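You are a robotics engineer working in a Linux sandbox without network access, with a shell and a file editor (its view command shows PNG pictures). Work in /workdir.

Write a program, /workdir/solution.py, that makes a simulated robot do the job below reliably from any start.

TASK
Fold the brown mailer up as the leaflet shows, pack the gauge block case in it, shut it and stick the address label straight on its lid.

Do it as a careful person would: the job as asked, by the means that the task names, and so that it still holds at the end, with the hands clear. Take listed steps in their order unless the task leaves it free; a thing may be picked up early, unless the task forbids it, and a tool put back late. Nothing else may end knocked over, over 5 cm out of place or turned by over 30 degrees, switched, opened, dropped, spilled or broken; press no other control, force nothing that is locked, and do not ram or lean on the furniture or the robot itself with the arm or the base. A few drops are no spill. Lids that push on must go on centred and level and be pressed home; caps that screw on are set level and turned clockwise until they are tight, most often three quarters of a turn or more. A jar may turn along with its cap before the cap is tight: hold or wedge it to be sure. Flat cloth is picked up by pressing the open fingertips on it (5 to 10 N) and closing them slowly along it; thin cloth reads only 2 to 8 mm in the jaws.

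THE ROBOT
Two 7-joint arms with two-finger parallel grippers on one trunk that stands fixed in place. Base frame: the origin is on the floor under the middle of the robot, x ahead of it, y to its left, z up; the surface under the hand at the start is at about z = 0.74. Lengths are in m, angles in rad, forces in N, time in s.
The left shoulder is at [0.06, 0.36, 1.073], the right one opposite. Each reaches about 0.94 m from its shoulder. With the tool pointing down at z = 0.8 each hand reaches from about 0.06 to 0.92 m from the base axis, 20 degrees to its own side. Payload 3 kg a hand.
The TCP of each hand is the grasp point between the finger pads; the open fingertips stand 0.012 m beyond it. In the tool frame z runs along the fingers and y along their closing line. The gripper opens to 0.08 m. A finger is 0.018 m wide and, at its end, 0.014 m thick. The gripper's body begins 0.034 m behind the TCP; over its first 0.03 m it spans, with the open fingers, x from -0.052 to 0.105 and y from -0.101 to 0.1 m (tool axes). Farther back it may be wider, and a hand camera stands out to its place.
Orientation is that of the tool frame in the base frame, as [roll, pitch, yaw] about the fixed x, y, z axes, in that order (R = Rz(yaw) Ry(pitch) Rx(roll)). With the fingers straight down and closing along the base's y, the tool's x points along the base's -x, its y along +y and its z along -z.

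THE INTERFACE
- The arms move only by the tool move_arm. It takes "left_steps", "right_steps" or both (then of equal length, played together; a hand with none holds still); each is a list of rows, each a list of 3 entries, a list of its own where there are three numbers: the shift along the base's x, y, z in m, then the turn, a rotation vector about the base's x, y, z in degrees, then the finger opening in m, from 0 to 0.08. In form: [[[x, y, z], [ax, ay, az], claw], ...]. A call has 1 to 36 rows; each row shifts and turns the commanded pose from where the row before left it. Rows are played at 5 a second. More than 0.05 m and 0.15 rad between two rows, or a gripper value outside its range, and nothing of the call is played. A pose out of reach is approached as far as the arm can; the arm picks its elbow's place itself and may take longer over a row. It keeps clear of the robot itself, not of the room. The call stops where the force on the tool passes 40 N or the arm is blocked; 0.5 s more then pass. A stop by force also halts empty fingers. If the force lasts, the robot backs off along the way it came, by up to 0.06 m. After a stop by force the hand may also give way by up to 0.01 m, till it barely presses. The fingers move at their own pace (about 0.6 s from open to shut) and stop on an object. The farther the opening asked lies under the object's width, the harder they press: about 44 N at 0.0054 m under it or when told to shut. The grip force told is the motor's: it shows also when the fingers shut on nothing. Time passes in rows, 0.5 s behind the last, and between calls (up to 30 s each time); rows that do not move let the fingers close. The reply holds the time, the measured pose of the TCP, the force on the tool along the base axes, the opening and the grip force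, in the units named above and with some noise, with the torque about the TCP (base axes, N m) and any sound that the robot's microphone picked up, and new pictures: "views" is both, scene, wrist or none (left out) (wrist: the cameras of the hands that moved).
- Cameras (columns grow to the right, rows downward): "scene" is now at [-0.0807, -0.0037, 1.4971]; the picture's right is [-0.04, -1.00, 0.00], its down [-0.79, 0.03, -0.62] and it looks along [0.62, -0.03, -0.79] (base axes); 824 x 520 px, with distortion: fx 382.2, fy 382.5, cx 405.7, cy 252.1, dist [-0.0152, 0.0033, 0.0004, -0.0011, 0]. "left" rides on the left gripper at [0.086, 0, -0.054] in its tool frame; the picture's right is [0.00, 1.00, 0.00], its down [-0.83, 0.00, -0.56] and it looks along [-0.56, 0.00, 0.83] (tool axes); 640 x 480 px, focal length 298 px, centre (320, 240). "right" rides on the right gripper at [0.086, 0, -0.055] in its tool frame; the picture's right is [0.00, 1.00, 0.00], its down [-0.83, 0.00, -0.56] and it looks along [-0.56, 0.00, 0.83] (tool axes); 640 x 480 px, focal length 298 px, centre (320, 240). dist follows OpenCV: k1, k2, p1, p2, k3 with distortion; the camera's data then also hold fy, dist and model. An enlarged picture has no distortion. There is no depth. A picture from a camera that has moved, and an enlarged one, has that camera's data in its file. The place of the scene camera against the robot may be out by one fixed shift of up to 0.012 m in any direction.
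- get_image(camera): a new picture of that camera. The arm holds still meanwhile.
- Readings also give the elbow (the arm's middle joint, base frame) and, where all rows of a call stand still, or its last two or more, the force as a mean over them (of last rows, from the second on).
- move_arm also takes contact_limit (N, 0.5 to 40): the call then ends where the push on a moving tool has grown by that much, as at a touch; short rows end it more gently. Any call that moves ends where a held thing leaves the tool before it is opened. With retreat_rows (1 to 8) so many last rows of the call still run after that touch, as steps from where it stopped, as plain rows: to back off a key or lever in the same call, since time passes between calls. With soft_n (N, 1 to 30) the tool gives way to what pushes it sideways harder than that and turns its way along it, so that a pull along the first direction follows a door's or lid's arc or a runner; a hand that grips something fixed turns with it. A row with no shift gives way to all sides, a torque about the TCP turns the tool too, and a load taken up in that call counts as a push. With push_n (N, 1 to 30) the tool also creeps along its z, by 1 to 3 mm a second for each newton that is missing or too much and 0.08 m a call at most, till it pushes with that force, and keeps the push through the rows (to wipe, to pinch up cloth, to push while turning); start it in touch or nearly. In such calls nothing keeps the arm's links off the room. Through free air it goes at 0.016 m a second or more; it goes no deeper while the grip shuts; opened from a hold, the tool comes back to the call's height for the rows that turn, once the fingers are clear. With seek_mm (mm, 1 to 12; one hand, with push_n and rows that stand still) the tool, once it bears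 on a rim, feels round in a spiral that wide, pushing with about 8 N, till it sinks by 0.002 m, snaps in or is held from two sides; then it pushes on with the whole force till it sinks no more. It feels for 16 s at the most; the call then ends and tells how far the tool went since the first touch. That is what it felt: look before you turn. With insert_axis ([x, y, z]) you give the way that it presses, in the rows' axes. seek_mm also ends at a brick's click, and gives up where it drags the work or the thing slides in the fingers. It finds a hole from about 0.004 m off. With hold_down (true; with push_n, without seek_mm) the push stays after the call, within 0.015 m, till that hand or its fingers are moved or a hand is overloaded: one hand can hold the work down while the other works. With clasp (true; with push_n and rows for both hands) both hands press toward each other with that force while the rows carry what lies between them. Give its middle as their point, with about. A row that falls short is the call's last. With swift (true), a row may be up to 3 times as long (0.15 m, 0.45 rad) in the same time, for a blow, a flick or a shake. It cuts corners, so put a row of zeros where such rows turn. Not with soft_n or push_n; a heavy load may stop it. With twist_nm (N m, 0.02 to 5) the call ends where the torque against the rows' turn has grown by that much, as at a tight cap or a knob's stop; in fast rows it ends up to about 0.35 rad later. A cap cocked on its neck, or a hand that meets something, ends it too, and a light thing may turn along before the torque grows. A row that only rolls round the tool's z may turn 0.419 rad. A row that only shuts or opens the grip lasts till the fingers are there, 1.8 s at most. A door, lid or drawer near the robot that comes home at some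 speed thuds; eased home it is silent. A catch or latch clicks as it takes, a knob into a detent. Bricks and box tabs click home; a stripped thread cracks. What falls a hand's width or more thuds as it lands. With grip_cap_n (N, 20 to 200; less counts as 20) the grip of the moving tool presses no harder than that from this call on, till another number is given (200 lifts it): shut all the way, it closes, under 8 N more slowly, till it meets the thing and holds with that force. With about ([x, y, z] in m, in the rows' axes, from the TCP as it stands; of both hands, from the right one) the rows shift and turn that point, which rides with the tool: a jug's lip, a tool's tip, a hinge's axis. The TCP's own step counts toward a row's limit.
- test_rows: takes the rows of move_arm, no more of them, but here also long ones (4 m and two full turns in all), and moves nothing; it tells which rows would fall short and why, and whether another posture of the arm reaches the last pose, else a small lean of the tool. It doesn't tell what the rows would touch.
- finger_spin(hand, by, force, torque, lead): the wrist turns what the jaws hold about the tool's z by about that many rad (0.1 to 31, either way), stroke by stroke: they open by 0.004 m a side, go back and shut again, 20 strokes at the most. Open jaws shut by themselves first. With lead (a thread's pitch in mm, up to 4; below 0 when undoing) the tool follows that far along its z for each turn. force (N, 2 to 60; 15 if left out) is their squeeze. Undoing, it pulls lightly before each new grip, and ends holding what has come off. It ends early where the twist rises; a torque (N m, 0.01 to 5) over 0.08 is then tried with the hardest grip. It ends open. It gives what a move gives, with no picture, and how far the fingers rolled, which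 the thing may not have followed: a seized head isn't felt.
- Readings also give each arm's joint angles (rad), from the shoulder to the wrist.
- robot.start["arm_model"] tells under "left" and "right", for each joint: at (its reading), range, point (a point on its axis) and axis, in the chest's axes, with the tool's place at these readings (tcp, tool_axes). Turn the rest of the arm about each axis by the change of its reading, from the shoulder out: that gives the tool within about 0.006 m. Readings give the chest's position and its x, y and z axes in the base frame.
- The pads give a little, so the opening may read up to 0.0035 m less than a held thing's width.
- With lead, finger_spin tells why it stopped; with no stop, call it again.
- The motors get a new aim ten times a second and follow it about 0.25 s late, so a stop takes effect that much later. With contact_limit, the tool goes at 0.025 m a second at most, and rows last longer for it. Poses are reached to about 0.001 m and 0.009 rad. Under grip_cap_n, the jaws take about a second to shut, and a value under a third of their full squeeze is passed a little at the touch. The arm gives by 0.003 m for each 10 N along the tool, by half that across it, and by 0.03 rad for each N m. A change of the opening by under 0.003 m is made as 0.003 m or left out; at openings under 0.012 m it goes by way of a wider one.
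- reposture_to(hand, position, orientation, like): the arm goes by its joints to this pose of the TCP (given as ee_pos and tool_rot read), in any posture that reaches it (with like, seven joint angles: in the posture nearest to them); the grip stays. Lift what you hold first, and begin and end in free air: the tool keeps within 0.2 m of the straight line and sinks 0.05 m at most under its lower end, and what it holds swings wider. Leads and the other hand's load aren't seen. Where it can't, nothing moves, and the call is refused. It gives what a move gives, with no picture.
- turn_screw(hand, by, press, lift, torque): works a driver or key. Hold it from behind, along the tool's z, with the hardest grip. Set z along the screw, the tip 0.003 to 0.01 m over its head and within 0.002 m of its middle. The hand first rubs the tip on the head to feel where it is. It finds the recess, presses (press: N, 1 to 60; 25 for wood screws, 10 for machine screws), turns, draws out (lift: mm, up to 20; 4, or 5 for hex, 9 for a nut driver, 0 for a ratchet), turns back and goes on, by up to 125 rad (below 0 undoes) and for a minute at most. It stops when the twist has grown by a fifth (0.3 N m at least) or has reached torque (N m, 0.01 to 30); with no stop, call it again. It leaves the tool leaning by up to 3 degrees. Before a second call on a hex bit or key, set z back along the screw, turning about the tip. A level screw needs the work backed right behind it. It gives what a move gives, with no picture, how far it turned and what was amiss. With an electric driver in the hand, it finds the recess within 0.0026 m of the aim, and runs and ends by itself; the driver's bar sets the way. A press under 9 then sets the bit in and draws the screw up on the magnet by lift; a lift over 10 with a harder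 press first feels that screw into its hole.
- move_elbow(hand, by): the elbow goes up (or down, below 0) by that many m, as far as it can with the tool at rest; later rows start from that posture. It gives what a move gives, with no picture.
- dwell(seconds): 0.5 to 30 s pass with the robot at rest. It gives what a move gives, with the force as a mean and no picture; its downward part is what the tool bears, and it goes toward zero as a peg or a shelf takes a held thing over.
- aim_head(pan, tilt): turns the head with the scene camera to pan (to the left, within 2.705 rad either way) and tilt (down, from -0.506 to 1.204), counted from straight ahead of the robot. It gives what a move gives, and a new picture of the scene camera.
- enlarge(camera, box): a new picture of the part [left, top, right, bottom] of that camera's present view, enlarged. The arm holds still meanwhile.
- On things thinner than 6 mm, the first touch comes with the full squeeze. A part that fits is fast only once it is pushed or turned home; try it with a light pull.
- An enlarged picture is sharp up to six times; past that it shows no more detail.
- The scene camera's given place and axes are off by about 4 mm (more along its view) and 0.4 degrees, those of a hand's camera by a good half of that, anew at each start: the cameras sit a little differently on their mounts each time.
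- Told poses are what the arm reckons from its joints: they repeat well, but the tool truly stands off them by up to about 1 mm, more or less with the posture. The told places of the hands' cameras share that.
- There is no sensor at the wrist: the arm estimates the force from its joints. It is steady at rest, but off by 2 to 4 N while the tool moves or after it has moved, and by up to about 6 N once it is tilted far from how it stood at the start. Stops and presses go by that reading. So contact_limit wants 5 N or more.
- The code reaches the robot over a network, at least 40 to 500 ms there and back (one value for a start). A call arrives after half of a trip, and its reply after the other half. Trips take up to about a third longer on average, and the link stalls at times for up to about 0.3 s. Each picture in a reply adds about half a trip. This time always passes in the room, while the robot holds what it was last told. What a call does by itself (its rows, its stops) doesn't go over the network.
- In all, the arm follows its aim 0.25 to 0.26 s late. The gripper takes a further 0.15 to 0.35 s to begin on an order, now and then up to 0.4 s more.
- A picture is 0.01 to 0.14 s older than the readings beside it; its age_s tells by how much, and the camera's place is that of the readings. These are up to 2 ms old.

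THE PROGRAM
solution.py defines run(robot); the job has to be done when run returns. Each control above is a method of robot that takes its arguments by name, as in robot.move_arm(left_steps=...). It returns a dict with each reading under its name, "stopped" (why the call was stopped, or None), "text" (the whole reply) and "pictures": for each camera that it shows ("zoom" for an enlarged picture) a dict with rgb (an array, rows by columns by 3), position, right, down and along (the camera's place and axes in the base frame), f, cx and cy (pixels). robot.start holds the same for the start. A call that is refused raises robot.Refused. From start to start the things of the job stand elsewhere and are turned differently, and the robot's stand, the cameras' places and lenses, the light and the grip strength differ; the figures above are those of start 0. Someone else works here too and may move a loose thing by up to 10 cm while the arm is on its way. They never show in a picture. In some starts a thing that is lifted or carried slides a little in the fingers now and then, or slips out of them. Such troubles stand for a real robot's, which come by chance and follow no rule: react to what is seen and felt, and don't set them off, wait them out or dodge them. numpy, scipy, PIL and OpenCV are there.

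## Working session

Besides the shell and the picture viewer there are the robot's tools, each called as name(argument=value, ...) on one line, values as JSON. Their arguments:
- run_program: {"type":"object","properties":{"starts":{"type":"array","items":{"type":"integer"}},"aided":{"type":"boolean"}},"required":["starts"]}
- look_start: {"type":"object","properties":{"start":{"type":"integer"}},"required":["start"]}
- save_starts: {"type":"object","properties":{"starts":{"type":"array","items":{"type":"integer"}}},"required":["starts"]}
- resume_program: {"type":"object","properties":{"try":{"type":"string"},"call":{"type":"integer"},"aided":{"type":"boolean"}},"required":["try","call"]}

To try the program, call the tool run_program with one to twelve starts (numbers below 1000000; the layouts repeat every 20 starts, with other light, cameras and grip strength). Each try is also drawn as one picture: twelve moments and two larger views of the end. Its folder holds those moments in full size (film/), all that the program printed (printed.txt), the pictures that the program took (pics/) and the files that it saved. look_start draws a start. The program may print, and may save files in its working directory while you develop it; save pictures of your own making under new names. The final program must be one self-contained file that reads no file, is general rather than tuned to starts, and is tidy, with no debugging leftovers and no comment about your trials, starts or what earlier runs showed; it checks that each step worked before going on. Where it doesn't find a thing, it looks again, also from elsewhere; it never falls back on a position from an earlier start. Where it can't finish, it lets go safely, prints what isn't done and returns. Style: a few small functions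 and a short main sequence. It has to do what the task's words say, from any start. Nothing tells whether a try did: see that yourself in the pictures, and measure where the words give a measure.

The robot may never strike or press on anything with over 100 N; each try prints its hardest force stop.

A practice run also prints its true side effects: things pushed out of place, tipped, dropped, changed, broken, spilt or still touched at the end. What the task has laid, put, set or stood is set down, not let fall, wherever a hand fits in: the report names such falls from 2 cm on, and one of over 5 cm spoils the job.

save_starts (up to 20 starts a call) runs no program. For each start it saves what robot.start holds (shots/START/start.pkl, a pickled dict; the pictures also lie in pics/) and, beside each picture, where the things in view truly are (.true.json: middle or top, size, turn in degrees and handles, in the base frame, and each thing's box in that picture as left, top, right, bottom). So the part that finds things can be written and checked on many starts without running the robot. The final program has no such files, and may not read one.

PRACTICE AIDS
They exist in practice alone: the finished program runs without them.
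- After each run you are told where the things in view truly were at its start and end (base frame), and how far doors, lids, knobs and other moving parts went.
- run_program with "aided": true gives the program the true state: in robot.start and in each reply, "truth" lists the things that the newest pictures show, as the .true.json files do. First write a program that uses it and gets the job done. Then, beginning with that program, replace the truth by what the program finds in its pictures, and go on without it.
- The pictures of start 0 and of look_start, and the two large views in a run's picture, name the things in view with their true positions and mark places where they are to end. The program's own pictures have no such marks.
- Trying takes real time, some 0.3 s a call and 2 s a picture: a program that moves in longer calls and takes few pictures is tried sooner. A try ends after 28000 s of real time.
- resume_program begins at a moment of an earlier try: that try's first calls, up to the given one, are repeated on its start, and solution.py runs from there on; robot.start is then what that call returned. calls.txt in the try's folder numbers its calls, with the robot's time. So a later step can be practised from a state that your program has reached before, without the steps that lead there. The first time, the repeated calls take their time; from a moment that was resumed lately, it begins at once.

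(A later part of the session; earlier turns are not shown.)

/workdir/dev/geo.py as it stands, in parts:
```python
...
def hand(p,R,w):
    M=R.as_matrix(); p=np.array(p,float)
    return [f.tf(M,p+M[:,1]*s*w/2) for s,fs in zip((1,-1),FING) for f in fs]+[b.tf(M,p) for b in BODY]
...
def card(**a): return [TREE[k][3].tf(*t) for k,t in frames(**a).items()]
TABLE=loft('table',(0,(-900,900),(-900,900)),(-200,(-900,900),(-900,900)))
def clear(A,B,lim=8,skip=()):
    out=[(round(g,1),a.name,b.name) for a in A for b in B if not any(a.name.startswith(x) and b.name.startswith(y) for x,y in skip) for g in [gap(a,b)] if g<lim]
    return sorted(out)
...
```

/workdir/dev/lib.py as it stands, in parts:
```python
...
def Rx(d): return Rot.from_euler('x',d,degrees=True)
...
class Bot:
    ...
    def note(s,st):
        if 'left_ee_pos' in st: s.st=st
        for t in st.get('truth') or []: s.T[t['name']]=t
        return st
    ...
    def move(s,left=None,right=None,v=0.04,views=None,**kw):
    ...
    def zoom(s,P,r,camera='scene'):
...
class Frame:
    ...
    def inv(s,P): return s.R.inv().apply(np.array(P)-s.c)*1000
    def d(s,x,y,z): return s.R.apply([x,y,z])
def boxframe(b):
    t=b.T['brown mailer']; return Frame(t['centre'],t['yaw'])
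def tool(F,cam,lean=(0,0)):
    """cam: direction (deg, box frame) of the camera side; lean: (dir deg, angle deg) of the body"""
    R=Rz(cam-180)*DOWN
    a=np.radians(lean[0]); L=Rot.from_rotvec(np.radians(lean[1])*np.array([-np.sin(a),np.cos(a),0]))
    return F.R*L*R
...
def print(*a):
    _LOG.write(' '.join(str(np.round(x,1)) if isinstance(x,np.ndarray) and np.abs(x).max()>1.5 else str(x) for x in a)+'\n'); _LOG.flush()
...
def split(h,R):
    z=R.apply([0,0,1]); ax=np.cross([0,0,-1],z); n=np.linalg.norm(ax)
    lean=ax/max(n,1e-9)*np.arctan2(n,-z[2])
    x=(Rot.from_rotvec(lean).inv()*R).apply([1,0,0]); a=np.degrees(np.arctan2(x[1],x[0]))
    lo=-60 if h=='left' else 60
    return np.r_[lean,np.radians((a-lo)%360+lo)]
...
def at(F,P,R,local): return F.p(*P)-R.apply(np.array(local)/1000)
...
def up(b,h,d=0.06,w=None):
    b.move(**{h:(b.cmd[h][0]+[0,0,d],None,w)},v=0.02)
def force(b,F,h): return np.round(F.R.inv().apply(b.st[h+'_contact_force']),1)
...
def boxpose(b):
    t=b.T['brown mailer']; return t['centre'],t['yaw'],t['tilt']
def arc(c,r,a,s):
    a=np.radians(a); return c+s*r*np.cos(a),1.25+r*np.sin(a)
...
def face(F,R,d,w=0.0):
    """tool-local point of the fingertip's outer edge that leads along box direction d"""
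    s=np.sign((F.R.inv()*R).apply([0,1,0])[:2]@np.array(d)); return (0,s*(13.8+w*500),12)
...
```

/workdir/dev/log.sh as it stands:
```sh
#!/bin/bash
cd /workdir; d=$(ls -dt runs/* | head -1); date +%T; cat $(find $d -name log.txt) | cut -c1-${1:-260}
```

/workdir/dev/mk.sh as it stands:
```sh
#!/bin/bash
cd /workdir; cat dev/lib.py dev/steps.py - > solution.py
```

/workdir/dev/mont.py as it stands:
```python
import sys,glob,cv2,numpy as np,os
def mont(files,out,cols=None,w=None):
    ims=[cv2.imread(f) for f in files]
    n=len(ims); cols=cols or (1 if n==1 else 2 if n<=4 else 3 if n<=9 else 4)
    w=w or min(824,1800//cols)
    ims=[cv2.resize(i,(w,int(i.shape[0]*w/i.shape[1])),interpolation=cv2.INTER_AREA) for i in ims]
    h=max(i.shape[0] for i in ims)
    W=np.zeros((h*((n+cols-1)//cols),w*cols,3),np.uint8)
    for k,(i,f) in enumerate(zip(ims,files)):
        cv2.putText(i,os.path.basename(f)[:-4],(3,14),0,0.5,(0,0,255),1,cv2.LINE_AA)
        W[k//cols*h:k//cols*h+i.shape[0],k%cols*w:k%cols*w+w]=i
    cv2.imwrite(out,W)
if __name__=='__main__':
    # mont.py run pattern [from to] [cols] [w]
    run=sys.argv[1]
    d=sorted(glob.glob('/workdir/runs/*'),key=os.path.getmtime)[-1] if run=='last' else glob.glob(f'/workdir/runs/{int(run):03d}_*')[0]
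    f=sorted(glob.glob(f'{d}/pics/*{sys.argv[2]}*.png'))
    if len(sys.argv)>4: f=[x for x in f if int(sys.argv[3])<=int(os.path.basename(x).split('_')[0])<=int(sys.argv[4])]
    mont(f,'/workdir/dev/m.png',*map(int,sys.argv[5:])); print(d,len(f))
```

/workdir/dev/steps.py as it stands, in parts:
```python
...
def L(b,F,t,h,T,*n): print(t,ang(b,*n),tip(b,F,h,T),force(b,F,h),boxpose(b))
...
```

```bash
cd /workdir; cat >> dev/steps.py <<'E'
def touch(F,P,n,R,w=0.0,side=0,depth=0):
    """pose in which the fingertip (side -1/+1: that finger alone) lies against the plane through P with normal n, centred on P"""
    n=np.array(n,float); m=(F.R.inv()*R).inv().apply(n)
    h=9*abs(m[0])+(6.9 if side else 13.8+w*500)*abs(m[1])+max(0,depth*m[2])
    return at(F,np.array(P)+n*h,R,(0,side*(w*500+6.9),12)),R,w
def wall(s,a,r,x):
    """point on the outer face of the front (s=-1) or back (s=1) wall, and its normal"""
    a=np.radians(a); n=np.array([0,s*np.sin(a),-np.cos(a)])
    return np.array([x,s*(52.5+r*np.cos(a)),1.4+r*np.sin(a)])+1.4*n,n
def back2(b):
    F=boxframe(b); Pu='right'; R=tool(F,90,(90,35)); w=0.06; X=-15
    mv=lambda way,**k:b.move(**{Pu:way},**k)
    def Q(a):
        p,_,_=touch(F,*wall(1,a,38,X),R,w); return p-[0,0,np.interp(a,[110,130,156],[0,.001,.005])],R,w
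    mv([(F.p(X,170,230),R,w),(F.p(X,135,60),),(F.p(X,110,52),)],v=0.03); T=(0,0,12)
    mv([Q(75)],v=0.006)
    for a0,a1 in((75,100),(100,130),(130,144),(144,154)):
        mv([Q(a) for a in np.linspace(a0,a1,(a1-a0)//3+1)[1:]]); L(b,F,a1,Pu,T,'BW','L','LBE')
    b.note(b.r.dwell(seconds=6)); L(b,F,a1,Pu,T,'BW','L','LBE'); b.zoom(F.p(0,0,40),0.22)
    mv([Q(a) for a in range(150,74,-5)]); mv([(F.p(X,120,55),),(F.p(X,150,230),)],v=0.015); L(b,F,'rest',Pu,T,'BW','L','LBE')
E
dev/mk.sh <<'E'
def run(robot):
    b=Bot(robot); b.zoom(np.array([.38,-.02,.76]),0.2,'left'); back2(b); b.zoom(np.array([.4,-.02,.8]),0.22)
E
```

```text
(no output)
```

```bash
cd /workdir; tail -3 runs/031_start0/calls.txt
```

```text
41 101.5 s move_arm
42 106.3 s dwell
43 110.0 s move_arm
```

resume_program(try="031_start0", call=43, aided=true)

```text
start 0: the program ran to its end; ended at 143 s after 13 calls; force stops 0; side effects: mailer left inner is still touched; picture: runs/032_start0/film.png
truly, at the start (base frame, m): brown mailer middle [0.465, -0.039, 0.741], turned -104.0 degrees; gauge block case middle [0.558, -0.265, 0.752], turned -106.0 degrees; brown mailer inside top [0.469, -0.04, 0.743], turned -104.0 degrees; address label middle [0.559, 0.198, 0.815], turned -59.0 degrees; label feeder middle [0.596, 0.221, 0.777], turned -59.0 degrees; brown mailer left inner wall middle [0.506, 0.124, 0.741], turned to 0.0 degrees (shut 90.0, open 0.0); brown mailer right wall top middle [0.43, -0.176, 0.741], turned to 0.0 degrees (shut 90.0, open 0.0); brown mailer right inner wall middle [0.424, -0.202, 0.741], turned to 0.0 degrees (shut 90.0, open 0.0); brown mailer right back ear middle [0.512, -0.162, 0.741], turned to 0.0 degrees (shut 90.0, open 0.0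); brown mailer left wall top middle [0.499, 0.097, 0.741], turned to 0.0 degrees (shut 90.0, open 0.0); brown mailer right outer wall middle [0.437, -0.149, 0.741], turned to -0.0 degrees (shut 90.0, open 0.0); brown mailer left outer wall middle [0.492, 0.07, 0.741], turned to -0.0 degrees (shut 90.0, open 0.0); small round plug gauge middle [0.48, -0.407, 0.786], turned -90.0 degrees; brown mailer right lid wing middle [0.591, -0.169, 0.741], turned to 0.0 degrees (shut 90.0, open 0.0); brown mailer left back ear middle [0.564, 0.046, 0.741], turned to 0.0 degrees (shut 90.0, open 0.0); brown mailer right front ear middle [0.365, -0.125, 0.741], turned to -0.0 degrees (shut 90.0, open 0.0)
truly, at the end (base frame, m): brown mailer middle [0.377, -0.021, 0.741], turned -90.0 degrees; gauge block case middle [0.558, -0.265, 0.752], turned -106.0 degrees; brown mailer inside top [0.381, -0.021, 0.743], turned -90.0 degrees; brown mailer left inner wall middle [0.377, 0.148, 0.741], turned to 0.8 degrees (shut 90.0, open 0.0); brown mailer left wall top middle [0.377, 0.12, 0.741], turned to -0.7 degrees (shut 90.0, open 0.0); brown mailer left outer wall middle [0.377, 0.092, 0.741], turned to -0.0 degrees (shut 90.0, open 0.0); brown mailer left back ear middle [0.435, 0.087, 0.764], turned to -12.1 degrees (shut 90.0, open 0.0); brown mailer left front ear middle [0.313, 0.084, 0.765], turned to -30.3 degrees (shut 90.0, open 0.0); brown mailer tuck flap middle [0.435, -0.021, 0.913], turned to 1.4 degrees (shut 90.0, open 0.0); brown mailer left lid wing middle [0.433, 0.074, 0.843], turned to 0.2 degrees (shut 90.0, open 0.0); brown mailer lid middle [0.433, -0.021, 0.841], turned to 1.0 degrees (shut 90.0, open 0.0); brown mailer back wall middle [0.431, -0.021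, 0.766], turned to 87.2 degrees (shut 90.0, open 0.0); brown mailer front wall middle [0.324, -0.021, 0.766], turned to 89.4 degrees (shut 90.0, open 0.0); brown mailer right lid wing middle [0.433, -0.115, 0.843], turned to 0.1 degrees (shut 90.0, open 0.0); label feeder middle [0.596, 0.221, 0.777], turned -59.0 degrees; brown mailer right back ear middle [0.435, -0.128, 0.764], turned to -12.1 degrees (shut 90.0, open 0.0)
truly, parts that move: brown mailer left inner wall turns from 90 (shut) to 0 (open) degrees: 0 at the start, 0 to 0.8 on the way, 0.8 at the end; brown mailer right wall top turns from 90 (shut) to 0 (open) degrees: 0 at the start, 0 to 0 on the way, -0 at the end; brown mailer right inner wall turns from 90 (shut) to 0 (open) degrees: 0 at the start, 0 to 0 on the way, 0 at the end; brown mailer right back ear turns from 90 (shut) to 0 (open) degrees: 0 at the start, -27.5 to 0.1 on the way, -12.1 at the end; brown mailer left wall top turns from 90 (shut) to 0 (open) degrees: 0 at the start, -0.7 to 0 on the way, -0.7 at the end; brown mailer right outer wall turns from 90 (shut) to 0 (open) degrees: -0 at the start, -0 to -0 on the way, 0 at the end; brown mailer left outer wall turns from 90 (shut) to 0 (open) degrees: -0 at the start, -0.3 to 0.5 on the way, -0 at the end; brown mailer right lid wing turns from 90 (shut) to 0 (open) degrees: 0 at the start, 0 to 0.1 on the way, 0.1 at the end
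```

```bash
cd /workdir; dev/log.sh; python3 dev/mont.py last zoom 45 99 2 700
```

```text
14:17:50
100 BW=98.8 L=1.3 LBE=0.0 [-15.5  54.2  41. ] [0.  4.6 0.4] ([0.377, -0.021, 0.742], -90.0, 0)
130 BW=128.9 L=1.3 LBE=0.0 [-15.6  31.5  33.5] [-0.4  4.7  2. ] ([0.377, -0.021, 0.741], -90.0, 0)
144 BW=139.3 L=1.3 LBE=-4.3 [-15.6  25.4  27.7] [ 1.9  4.5 11.8] ([0.377, -0.021, 0.741], -90.0, 0)
154 BW=144.1 L=1.3 LBE=-13.8 [-15.6  23.1  24.6] [ 4.2  3.  22.6] ([0.377, -0.021, 0.741], -90.0, 0)
154 BW=147.5 L=1.3 LBE=-27.1 [-15.6  21.9  22.8] [ 2.8  2.1 17.3] ([0.377, -0.021, 0.741], -90.0, 0)
rest BW=87.2 L=1.0 LBE=-12.1 [-15.8 143.4 221.2] [-0.7  1.7 -2.2] ([0.377, -0.021, 0.742], -90.0, 0)
/workdir/runs/032_start0 3
```

View /workdir/dev/m.png

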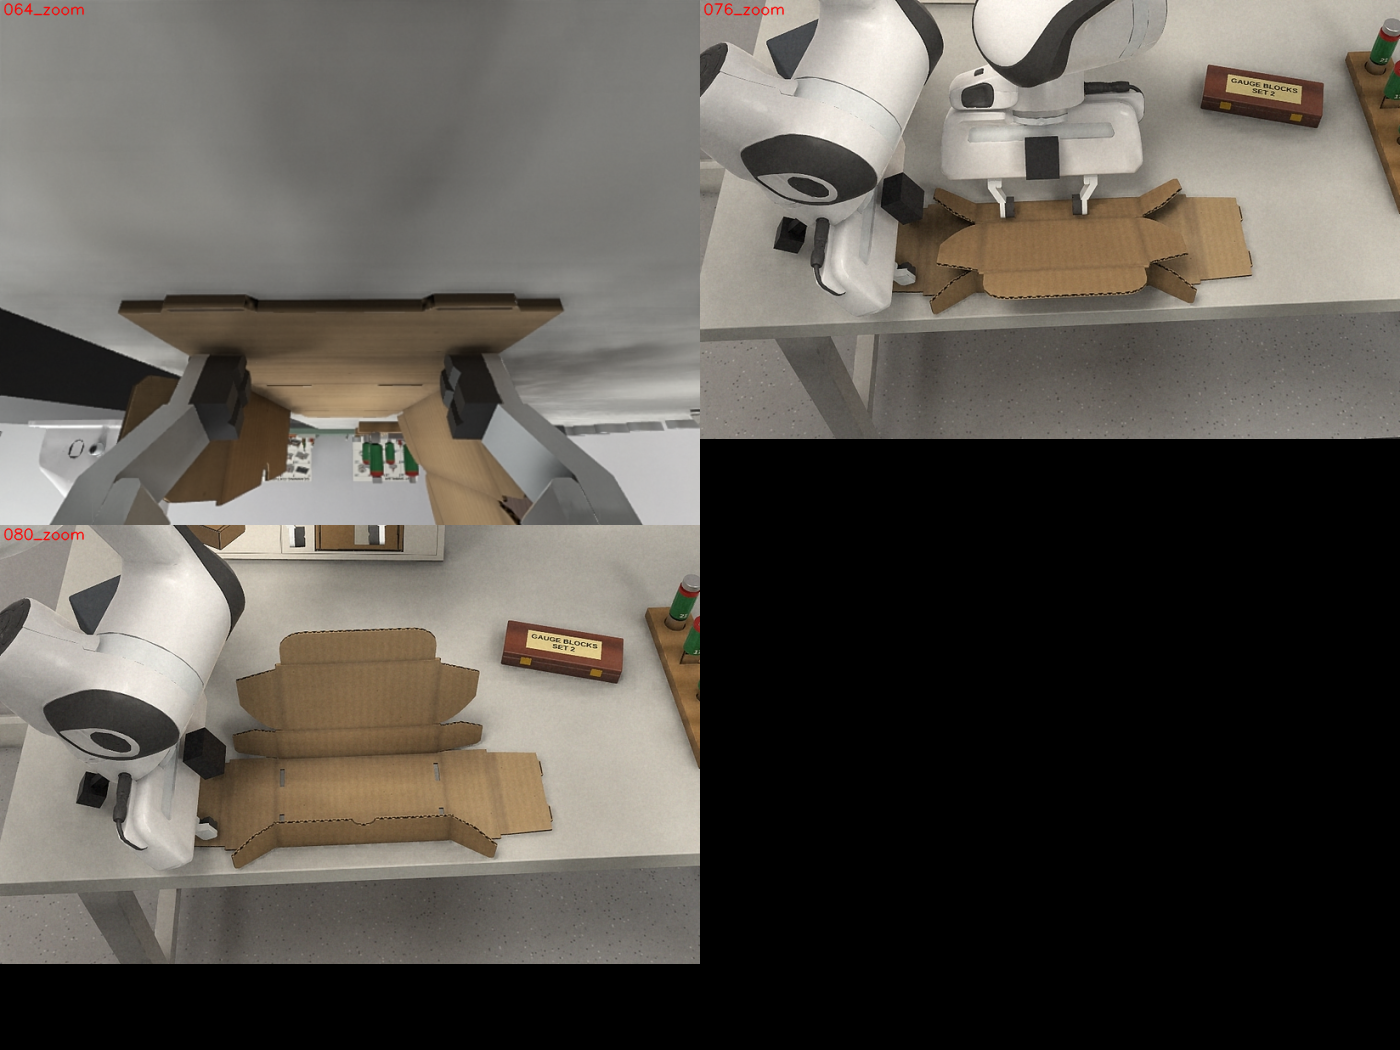

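```bash
cd /workdir; cat >> dev/geo.py <<'E'
def touch(P,n,R,w=0.0,side=0,depth=0):
    n=np.array(n,float); m=R.inv().apply(n)
    h=9*abs(m[0])+(6.9 if side else 13.8+w/2)*abs(m[1])+max(0,depth*m[2])
    return np.array(P)+n*h-R.apply((0,side*(w/2+6.9),12)),R,w
def ear(sx,sy,e,r,z):
    e=np.radians(e); n=np.array([sx*np.sin(e),sy*np.cos(e),0])
    return np.array([sx*(85+r*np.cos(e)),sy*(52.5-r*np.sin(e)),z])+1.4*n,n
E
cat > dev/tmp.py <<'E'
from geo import *
print('front')
for e in (-50,0,45,90,130,158):
    R=tool(270); C=card(FW=90,BW=90,RFE=e,RBE=-12)+[TABLE]
    print(e,clear(hand(*touch(*ear(1,-1,e,33,24),R),),C,12,skip=[('tip','RFE')])[:3])
print('back')
R=tool(270); print(R.apply([0,1,0]))
for name,cs,ls in (('a',[330,320,300,280,270,270],[30,30,30,30,30,30]),('b',[340,325,300,285,270,270],[33,33,33,33,33,33]),('c',[315,315,300,285,285,285],[35,35,35,35,35,35])):
  print(name)
  for e,c,l in zip((-35,0,45,90,130,158),cs,ls):
    R=tool(c,(c,l)); C=card(FW=90,BW=90,RFE=92,RBE=e)+[TABLE]
    print(' ',e,clear(hand(*touch(*ear(1,1,e,35,27),R,80,1,10)),C,8,skip=[('tip+','RBE')])[:4])
E
cd dev; python3 tmp.py | sed 's/np.float64//g'
```

```text
front
-50 [((3.3), 'fin-', 'RFE')]
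0 [((-0.2), 'fin+', 'RFE'), ((4.1), 'fin-', 'RFE'), ((11.1), 'fin+', 'FW')]
45 [((0.4), 'fin+', 'RFE')]
90 [((-1.7), 'fin+', 'RFE')]
130 [((3.3), 'fin+', 'RFE')]
158 [((4.7), 'fin+', 'RFE'), ((6.4), 'fin-', 'RFE')]
back
[-1.00000000e+00  2.22044605e-16  1.22464680e-16]
a
  -35 [((-12.7), 'body', 'RLW'), ((1.0), 'fin+', 'RBE')]
  0 [((4.6), 'fin+', 'RBE'), ((5.6), 'body', 'RLW')]
  45 [((7.7), 'fin+', 'RBE')]
  90 [((5.9), 'tip+', 'RFE')]
  130 [((7.1), 'tip+', 'RFE')]
  158 [((5.7), 'black', 'RLW'), ((7.6), 'black', 'L')]
b
  -35 [((-5.0), 'body', 'RLW'), ((2.1), 'fin+', 'RBE')]
  0 [((4.8), 'fin+', 'RBE')]
  45 [((7.2), 'fin+', 'RBE')]
  90 [((8.0), 'tip+', 'RFE')]
  130 [((6.3), 'tip+', 'RFE'), ((7.6), 'fin+', 'RFE')]
  158 []
c
  -35 [((-12.3), 'body', 'RLW'), ((-1.5), 'fin+', 'RBE'), ((4.3), 'fin+', 'RLW')]
  0 [((3.2), 'fin+', 'RBE')]
  45 [((6.8), 'fin+', 'RBE')]
  90 [((7.9), 'tip+', 'RFE')]
  130 [((7.4), 'tip+', 'RFE'), ((7.7), 'fin+', 'RFE')]
  158 [((-5.6), 'black', 'RLW'), ((4.5), 'black', 'L')]
```

```bash
cd /workdir; cat >> dev/steps.py <<'E'
def ear(sx,sy,e,r,z):
    e=np.radians(e); n=np.array([sx*np.sin(e),sy*np.cos(e),0])
    return np.array([sx*(85+r*np.cos(e)),sy*(52.5-r*np.sin(e)),z])+1.4*n,n
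def mir(sx,a): return a if sx>0 else 540-a
def ears(b,sx,top=160):
    F=boxframe(b); h='right' if sx>0 else 'left'; mv=lambda way,**k:b.move(**{h:way},**k); n=h[0].upper(); T=(0,0,12)
    def Q(e):
        c=mir(sx,np.interp(e,[-30,0,45,90,130],[355,330,300,285,270])); return touch(F,*ear(sx,1,e,34,26),tool(F,c,(c,33)),0.08,sx,10)
    def Q2(e): return touch(F,*ear(sx,-1,e,33,25),tool(F,270))
    for q,e0,nm,wl in((Q,-32,'BE','BW'),(Q2,-55,'FE','FW')):
        p,R,w=q(e0); out=F.d(sx*.04,0,0) if nm=='BE' else 0
        mv([(np.r_[(p+out*2)[:2],b.cmd[h][0][2]],R,w),(p+out+[0,0,.04],)]); mv((p,),v=0.015); b.zoom(F.p(sx*85,0,25),0.08)
        for a0,a1 in((e0,30),(30,90),(90,130),(130,top)):
            mv([q(a) for a in np.linspace(a0,a1,(a1-a0)//6+1)[1:]]); L(b,F,a1,h,T,n+nm,wl)
        b.note(b.r.dwell(seconds=5))
        mv([q(a) for a in range(top-8,79,-8)]); up(b,h,0.07);  b.zoom(F.p(sx*85,0,25),0.08); L(b,F,'rest',h,T,n+nm,wl)
E
dev/mk.sh <<'E'
def run(robot):
    b=Bot(robot); ears(b,1)
E
tail -1 runs/032_start0/calls.txt
```

```text
56 142.5 s enlarge
```

resume_program(try="032_start0", call=56, aided=true)

```text
start 0: the program crashed; ended at 187 s after 19 calls; force stops 1, the hardest at 40 N; side effects: mailer left side is still touched; mailer left inner is still touched; mailer right front ear is still touched; picture: runs/033_start0/film.png
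truly, at the start (base frame, m): brown mailer middle [0.465, -0.039, 0.741], turned -104.0 degrees; gauge block case middle [0.558, -0.265, 0.752], turned -106.0 degrees; brown mailer inside top [0.469, -0.04, 0.743], turned -104.0 degrees; address label middle [0.559, 0.198, 0.815], turned -59.0 degrees; label feeder middle [0.596, 0.221, 0.777], turned -59.0 degrees; brown mailer left inner wall middle [0.506, 0.124, 0.741], turned to 0.0 degrees (shut 90.0, open 0.0); brown mailer right wall top middle [0.43, -0.176, 0.741], turned to 0.0 degrees (shut 90.0, open 0.0); brown mailer right inner wall middle [0.424, -0.202, 0.741], turned to 0.0 degrees (shut 90.0, open 0.0); brown mailer right back ear middle [0.512, -0.162, 0.741], turned to 0.0 degrees (shut 90.0, open 0.0); brown mailer left wall top middle [0.499, 0.097, 0.741], turned to 0.0 degrees (shut 90.0, open 0.0); brown mailer right outer wall middle [0.437, -0.149, 0.741], turned to -0.0 degrees (shut 90.0, open 0.0); brown mailer left outer wall middle [0.492, 0.07, 0.741], turned to -0.0 degrees (shut 90.0, open 0.0); small round plug gauge middle [0.48, -0.407, 0.786], turned -90.0 degrees; brown mailer right lid wing middle [0.591, -0.169, 0.741], turned to 0.0 degrees (shut 90.0, open 0.0); brown mailer left back ear middle [0.564, 0.046, 0.741], turned to 0.0 degrees (shut 90.0, open 0.0); brown mailer right front ear middle [0.365, -0.125, 0.741], turned to -0.0 degrees (shut 90.0, open 0.0)
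truly, at the end (base frame, m): brown mailer middle [0.406, 0.003, 0.742], turned -80.0 degrees; gauge block case middle [0.558, -0.265, 0.752], turned -106.0 degrees; brown mailer inside top [0.41, 0.004, 0.743], turned -80.0 degrees; brown mailer left wall top middle [0.381, 0.142, 0.741], turned to 0.1 degrees (shut 90.0, open 0.0); brown mailer right front ear middle [0.379, -0.111, 0.764], turned to 13.0 degrees (shut 90.0, open 0.0); brown mailer left outer wall middle [0.386, 0.114, 0.741], turned to -0.0 degrees (shut 90.0, open 0.0); brown mailer left inner wall middle [0.377, 0.168, 0.742], turned to -0.1 degrees (shut 90.0, open 0.0); brown mailer left front ear middle [0.326, 0.095, 0.765], turned to -30.2 degrees (shut 90.0, open 0.0); brown mailer left back ear middle [0.448, 0.119, 0.763], turned to -12.0 degrees (shut 90.0, open 0.0); brown mailer right outer wall middle [0.426, -0.108, 0.742], turned to 0.0 degrees (shut 90.0, open 0.0); brown mailer right wall top middle [0.431, -0.136, 0.742], turned to 1.0 degrees (shut 90.0, open 0.0); brown mailer right inner wall middle [0.436, -0.163, 0.743], turned to 1.2 degrees (shut 90.0, open 0.0); brown mailer right back ear middle [0.455, -0.074, 0.769], turned to 92.6 degrees (shut 90.0, open 0.0); brown mailer front wall middle [0.356, -0.006, 0.766], turned to 92.4 degrees (shut 90.0, open 0.0); brown mailer left lid wing middle [0.46, 0.109, 0.841], turned to 0.2 degrees (shut 90.0, open 0.0); brown mailer right lid wing middle [0.494, -0.077, 0.841], turned to 0.1 degrees (shut 90.0, open 0.0)
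truly, parts that move: brown mailer left inner wall turns from 90 (shut) to 0 (open) degrees: 0 at the start, -0.1 to 0.8 on the way, -0.1 at the end; brown mailer right wall top turns from 90 (shut) to 0 (open) degrees: 0 at the start, 0 to 4.4 on the way, 1 at the end; brown mailer right inner wall turns from 90 (shut) to 0 (open) degrees: 0 at the start, 0 to 1.5 on the way, 1.2 at the end; brown mailer right back ear turns from 90 (shut) to 0 (open) degrees: 0 at the start, -27.5 to 159.3 on the way, 92.6 at the end; brown mailer left wall top turns from 90 (shut) to 0 (open) degrees: 0 at the start, -0.8 to 0.2 on the way, 0.1 at the end; brown mailer right outer wall turns from 90 (shut) to 0 (open) degrees: -0 at the start, -7.5 to -0 on the way, 0 at the end; brown mailer left outer wall turns from 90 (shut) to 0 (open) degrees: -0 at the start, -0 to 1.7 on the way, -0 at the end; brown mailer right lid wing turns from 90 (shut) to 0 (open) degrees: 0 at the start, 0 to 0.1 on the way, 0.1 at the end
Traceback (most recent call last):
  File "solution.py", line 252, in run
    b=Bot(robot); ears(b,1)
                  ~~~~^^^^^
  File "solution.py", line 248, in ears
    mv([q(a) for a in np.linspace(a0,a1,(a1-a0)//6+1)[1:]]); L(b,F,a1,h,T,n+nm,wl)
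    ~~^^^^^^^^^^^^^^^^^^^^^^^^^^^^^^^^^^^^^^^^^^^^^^^^^^^^^
  File "solution.py", line 240, in <lambda>
    F=boxframe(b); h='right' if sx>0 else 'left'; mv=lambda way,**k:b.move(**{h:way},**k); n=h[0].upper(); T=(0,0,12)
                                                                    ~~~~~~^^^^^^^^^^^^^^^
  File "solution.py", line 52, in move
    if s.strict: raise SystemError('stopped')
                 ^^^^^^^^^^^^^^^^^^^^^^^^^^^^
SystemError: stopped
```

```bash
cd /workdir; dev/log.sh
```

```text
14:20:29
30 RBE=28.5 BW=None [155.5  77.9  26.3] [-2.4  3.8  0.1] ([0.377, -0.021, 0.742], -90.0, 0)
90 RBE=94.7 BW=None [139.7  31.9  26.2] [0.5 2.2 0.1] ([0.376, -0.02, 0.742], -90.0, 0)
130 RBE=135.9 BW=None [118.2  20.1  26.2] [0.7 0.8 0.6] ([0.376, -0.02, 0.741], -90.0, 0)
160 RBE=159.3 BW=81.1 [101.6  32.   26.2] [-0.3 -1.5 -0.3] ([0.376, -0.02, 0.741], -90.0, 0)
rest RBE=92.8 BW=None [143.9  36.6  96.4] [-1.6  0.7 -1.8] ([0.376, -0.02, 0.742], -90.0, 0)
30 RFE=27.4 FW=95.5 [120.3 -48.9  24.7] [-1.7 -2.9 -0.7] ([0.377, -0.02, 0.742], -90.0, 0)
90 RFE=40.6 FW=101.3 [106.2 -17.2  27.4] [19.1 -1.8  7.4] ([0.395, -0.011, 0.744], -84.0, 2)
STOPPED stopped in row 5 (left hand): the force on the tool passed its limit at 40 N (the readings
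```

```bash
cd /workdir; cat >> dev/steps.py <<'E'
def grip_front(b,sx,a=87,X=52):
    F=boxframe(b); h='right' if sx>0 else 'left'; c=mir(sx,0); Q=Rx(90-a)
    R=F.R*Q*F.R.inv()*tool(F,c,(c,28)); P=lambda r:F.p(*(Q.apply([sx*(X+(r-36)*.53),0,r])+[0,-52.5,1.4]))
    b.move(**{h:[(np.r_[P(90)[:2],max(b.cmd[h][0][2],P(90)[2])],R,.03),(P(70),)]}); b.move(**{h:(P(36),)},v=0.01)
    b.move(**{h:[(None,None,0.0)]*2}); b.move(**{h:(P(36)-[0,0,.002],)},v=0.001); print('grip',b.st[h+'_gripper_width'],force(b,F,h),boxpose(b))
def let_go(b,h,w=0.03,d=0.06):
    b.move(**{h:(b.cmd[h][0]+[0,0,.0015],)}); b.move(**{h:[(None,None,w)]*2}); b.move(**{h:(b.cmd[h][0]-b.cmd[h][1].apply([0,0,d]),)},v=0.015)
def snd(b): return [l for l in b.st['text'].split('\n') if 'sound' in l.lower() or 'heard' in l.lower() or 'click' in l.lower()]
def side(b,sx):
    F=boxframe(b); h='right' if sx>0 else 'left'; n=h[0].upper(); mv=lambda way,**k:b.move(**{h:way},**k)
    R=tool(F,270); w=0.048; T=face(F,R,(-sx,0),w); Y=-6; z0=1.3
    P=lambda x,z:(at(F,(sx*x,Y,z),R,T),R,w)
    def lg(t): L(b,F,t,h,T,n+'OW',n+'WT',n+'IW',n+'FE',n+'BE','BW')
    mv([(np.r_[P(195,0)[0][:2],b.cmd[h][0][2]],R,w),P(195,4)]); mv(P(195,z0),v=0.0007)
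    b.zoom(F.p(sx*100,10,25),0.1)
    mv([P(192,z0),P(187.5,z0+.6)],v=0.001); lg('in')
    Q=lambda a:P(*np.add(arc(88,np.interp(a,[0,20,60,96],[99.5,99.5,100.5,101]),a,1),(0,.5)))
    for a0,a1,d in((0,16,2),(16,60,4),(60,96,4)):
        mv([Q(a) for a in range(a0+d,a1+1,d)]); lg(a1)
    def Q(f,r,w=w):
        a=np.radians(f); u=np.array([-sx*np.sin(a),0,np.cos(a)]); nn=np.array([sx*np.cos(a),0,np.sin(a)]); a1=np.radians(min(f,90))
        return touch(F,np.array([sx*(88-6.7*np.sin(a1)),Y,50.7+6.7*np.cos(a1)])+r*u+1.4*nn,nn,R,w,sx)
    rr=lambda f:np.interp(f,[15,30,60,90,115],[42,37,31,35,36])
    for a0,a1 in((15,40),(40,65),(65,90),(90,115)):
        mv([Q(f,rr(f)) for f in range(a0+5,a1+1,5)]); lg(a1)
    b.zoom(F.p(sx*70,10,25),0.08)
    z1=F.inv(b.cmd[h][0])[2]
    for ws in((44,40,36),(32,28,24),(20,16,12)):
        mv([(F.p(sx*(90-k/2),Y,np.interp(k,[24,48],[36,z1])),R,k/1000) for k in ws for _ in range(3)]); lg(ws[-1]); print(b.st[h+'_gripper_width'],snd(b))
    mv([(F.p(sx*84.8,Y,36),R,0.0)]*4); lg('squeeze'); print(b.st[h+'_gripper_width'],snd(b))
    b.note(b.r.dwell(seconds=3)); let_go(b,h); b.zoom(F.p(sx*70,10,25),0.08); lg('done')
E
python3 - <<'E'
s=open('/workdir/dev/steps.py').read()
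s=s.replace("mv((p,),v=0.015); b.zoom(F.p(sx*85,0,25),0.08)","mv((p,),v=0.015); b.zoom(F.p(sx*40,20,25),0.1)").replace("up(b,h,0.07);  b.zoom(F.p(sx*85,0,25),0.08); L","up(b,h,0.07); L")
s=s.replace("def Q2(e): return touch(F,*ear(sx,-1,e,33,25),tool(F,270))","def Q2(e): return touch(F,*ear(sx,-1,e,34,27),tool(F,270),0.03,sx)")
open('/workdir/dev/steps.py','w').write(s)
E
dev/mk.sh <<'E'
def run(robot):
    b=Bot(robot); up(b,'left',0.08); grip_front(b,-1); ears(b,1); side(b,1)
E
```

```text
(no output)
```

resume_program(try="032_start0", call=56, aided=true)

```text
start 0: the program crashed; ended at 169 s after 13 calls; force stops 0; side effects: mailer front is still touched; mailer right back ear is still touched; picture: runs/034_start0/film.png
truly, at the start (base frame, m): brown mailer middle [0.465, -0.039, 0.741], turned -104.0 degrees; gauge block case middle [0.558, -0.265, 0.752], turned -106.0 degrees; brown mailer inside top [0.469, -0.04, 0.743], turned -104.0 degrees; address label middle [0.559, 0.198, 0.815], turned -59.0 degrees; label feeder middle [0.596, 0.221, 0.777], turned -59.0 degrees; brown mailer left inner wall middle [0.506, 0.124, 0.741], turned to 0.0 degrees (shut 90.0, open 0.0); brown mailer right wall top middle [0.43, -0.176, 0.741], turned to 0.0 degrees (shut 90.0, open 0.0); brown mailer right inner wall middle [0.424, -0.202, 0.741], turned to 0.0 degrees (shut 90.0, open 0.0); brown mailer right back ear middle [0.512, -0.162, 0.741], turned to 0.0 degrees (shut 90.0, open 0.0); brown mailer left wall top middle [0.499, 0.097, 0.741], turned to 0.0 degrees (shut 90.0, open 0.0); brown mailer right outer wall middle [0.437, -0.149, 0.741], turned to -0.0 degrees (shut 90.0, open 0.0); brown mailer left outer wall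 middle [0.492, 0.07, 0.741], turned to -0.0 degrees (shut 90.0, open 0.0); small round plug gauge middle [0.48, -0.407, 0.786], turned -90.0 degrees; brown mailer right lid wing middle [0.591, -0.169, 0.741], turned to 0.0 degrees (shut 90.0, open 0.0); brown mailer left back ear middle [0.564, 0.046, 0.741], turned to 0.0 degrees (shut 90.0, open 0.0); brown mailer right front ear middle [0.365, -0.125, 0.741], turned to -0.0 degrees (shut 90.0, open 0.0)
truly, at the end (base frame, m): brown mailer middle [0.378, -0.023, 0.742], turned -89.0 degrees; gauge block case middle [0.558, -0.265, 0.752], turned -106.0 degrees; brown mailer inside top [0.382, -0.023, 0.743], turned -89.0 degrees; address label middle [0.559, 0.198, 0.815], turned -59.0 degrees; brown mailer right outer wall middle [0.379, -0.136, 0.742], turned to 0.0 degrees (shut 90.0, open 0.0); brown mailer right wall top middle [0.38, -0.164, 0.742], turned to -0.0 degrees (shut 90.0, open 0.0); brown mailer left front ear middle [0.311, 0.08, 0.764], turned to -30.3 degrees (shut 90.0, open 0.0); brown mailer right back ear middle [0.416, -0.092, 0.765], turned to 134.2 degrees (shut 90.0, open 0.0); brown mailer front wall middle [0.324, -0.024, 0.766], turned to 86.6 degrees (shut 90.0, open 0.0); brown mailer right inner wall middle [0.38, -0.191, 0.742], turned to -0.0 degrees (shut 90.0, open 0.0); brown mailer right front ear middle [0.314, -0.128, 0.764], turned to -30.2 degrees (shut 90.0, open 0.0); brown mailer right lid wing middle [0.434, -0.117, 0.843], turned to 0.1 degrees (shut 90.0, open 0.0); brown mailer left outer wall middle [0.376, 0.09, 0.742], turned to 0.6 degrees (shut 90.0, open 0.0); brown mailer left wall top middle [0.376, 0.118, 0.742], turned to -0.6 degrees (shut 90.0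, open 0.0); brown mailer back wall middle [0.431, -0.023, 0.766], turned to 87.7 degrees (shut 90.0, open 0.0); brown mailer left back ear middle [0.435, 0.085, 0.764], turned to -12.1 degrees (shut 90.0, open 0.0)
truly, parts that move: brown mailer left inner wall turns from 90 (shut) to 0 (open) degrees: 0 at the start, 0 to 0.8 on the way, 0.6 at the end; brown mailer right wall top turns from 90 (shut) to 0 (open) degrees: 0 at the start, 0 to 0 on the way, -0 at the end; brown mailer right inner wall turns from 90 (shut) to 0 (open) degrees: 0 at the start, 0 to 0 on the way, -0 at the end; brown mailer right back ear turns from 90 (shut) to 0 (open) degrees: 0 at the start, -12.1 to 134.3 on the way, 134.2 at the end; brown mailer left wall top turns from 90 (shut) to 0 (open) degrees: 0 at the start, -0.7 to 0 on the way, -0.6 at the end; brown mailer right outer wall turns from 90 (shut) to 0 (open) degrees: -0 at the start, -0 to -0 on the way, 0 at the end; brown mailer left outer wall turns from 90 (shut) to 0 (open) degrees: -0 at the start, -0 to 0.6 on the way, 0.6 at the end; brown mailer right lid wing turns from 90 (shut) to 0 (open) degrees: 0 at the start, 0 to 0.1 on the way, 0.1 at the end
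Traceback (most recent call last):
  File "solution.py", line 283, in run
    b=Bot(robot); up(b,'left',0.08); grip_front(b,-1); ears(b,1); side(b,1)
                                                       ~~~~^^^^^
  File "solution.py", line 248, in ears
    mv([q(a) for a in np.linspace(a0,a1,(a1-a0)//6+1)[1:]]); L(b,F,a1,h,T,n+nm,wl)
    ~~^^^^^^^^^^^^^^^^^^^^^^^^^^^^^^^^^^^^^^^^^^^^^^^^^^^^^
  File "solution.py", line 240, in <lambda>
    F=boxframe(b); h='right' if sx>0 else 'left'; mv=lambda way,**k:b.move(**{h:way},**k); n=h[0].upper(); T=(0,0,12)
                                                                    ~~~~~~^^^^^^^^^^^^^^^
  File "solution.py", line 61, in move
    if why: raise SystemError('blocked')
            ^^^^^^^^^^^^^^^^^^^^^^^^^^^^
SystemError: blocked
```

```bash
cd /workdir; dev/log.sh
```

```text
14:23:07
grip 0.0024 [-0.2 -1.5  6.6] ([0.378, -0.024, 0.742], -90.0, 0)
30 RBE=29.0 BW=90.5 [156.6  76.9  26.3] [-0.9  3.  -0.4] ([0.377, -0.024, 0.742], -90.0, 0)
90 RBE=88.8 BW=92.7 [141.4  31.1  26.4] [2.  1.6 0.1] ([0.377, -0.023, 0.742], -90.0, 1)
130 RBE=131.1 BW=89.8 [118.6  19.1  25.8] [ 0.8  0.8 -1.1] ([0.378, -0.023, 0.742], -89.0, 0)
OFF right [-0.01   -0.013   0.0001] 0.2 ['right hand out of reach, approached as far as the arm can: row 2 (row 2: the arm would meet the other arm; short by 0.004 m and 0.0 rad)']
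```

```bash
cd /workdir; ls runs/034_start0/film; python3 - <<'E'
import cv2
im=cv2.imread('/workdir/runs/034_start0/film.png'); print(im.shape)
E
```

```text
00_142s.png
01_142s.png
02_151s.png
03_151s.png
04_151s.png
05_159s.png
06_159s.png
07_168s.png
08_168s.png
09_168s.png
10_169s.png
11_169s.png
(1000, 1280, 3)
```

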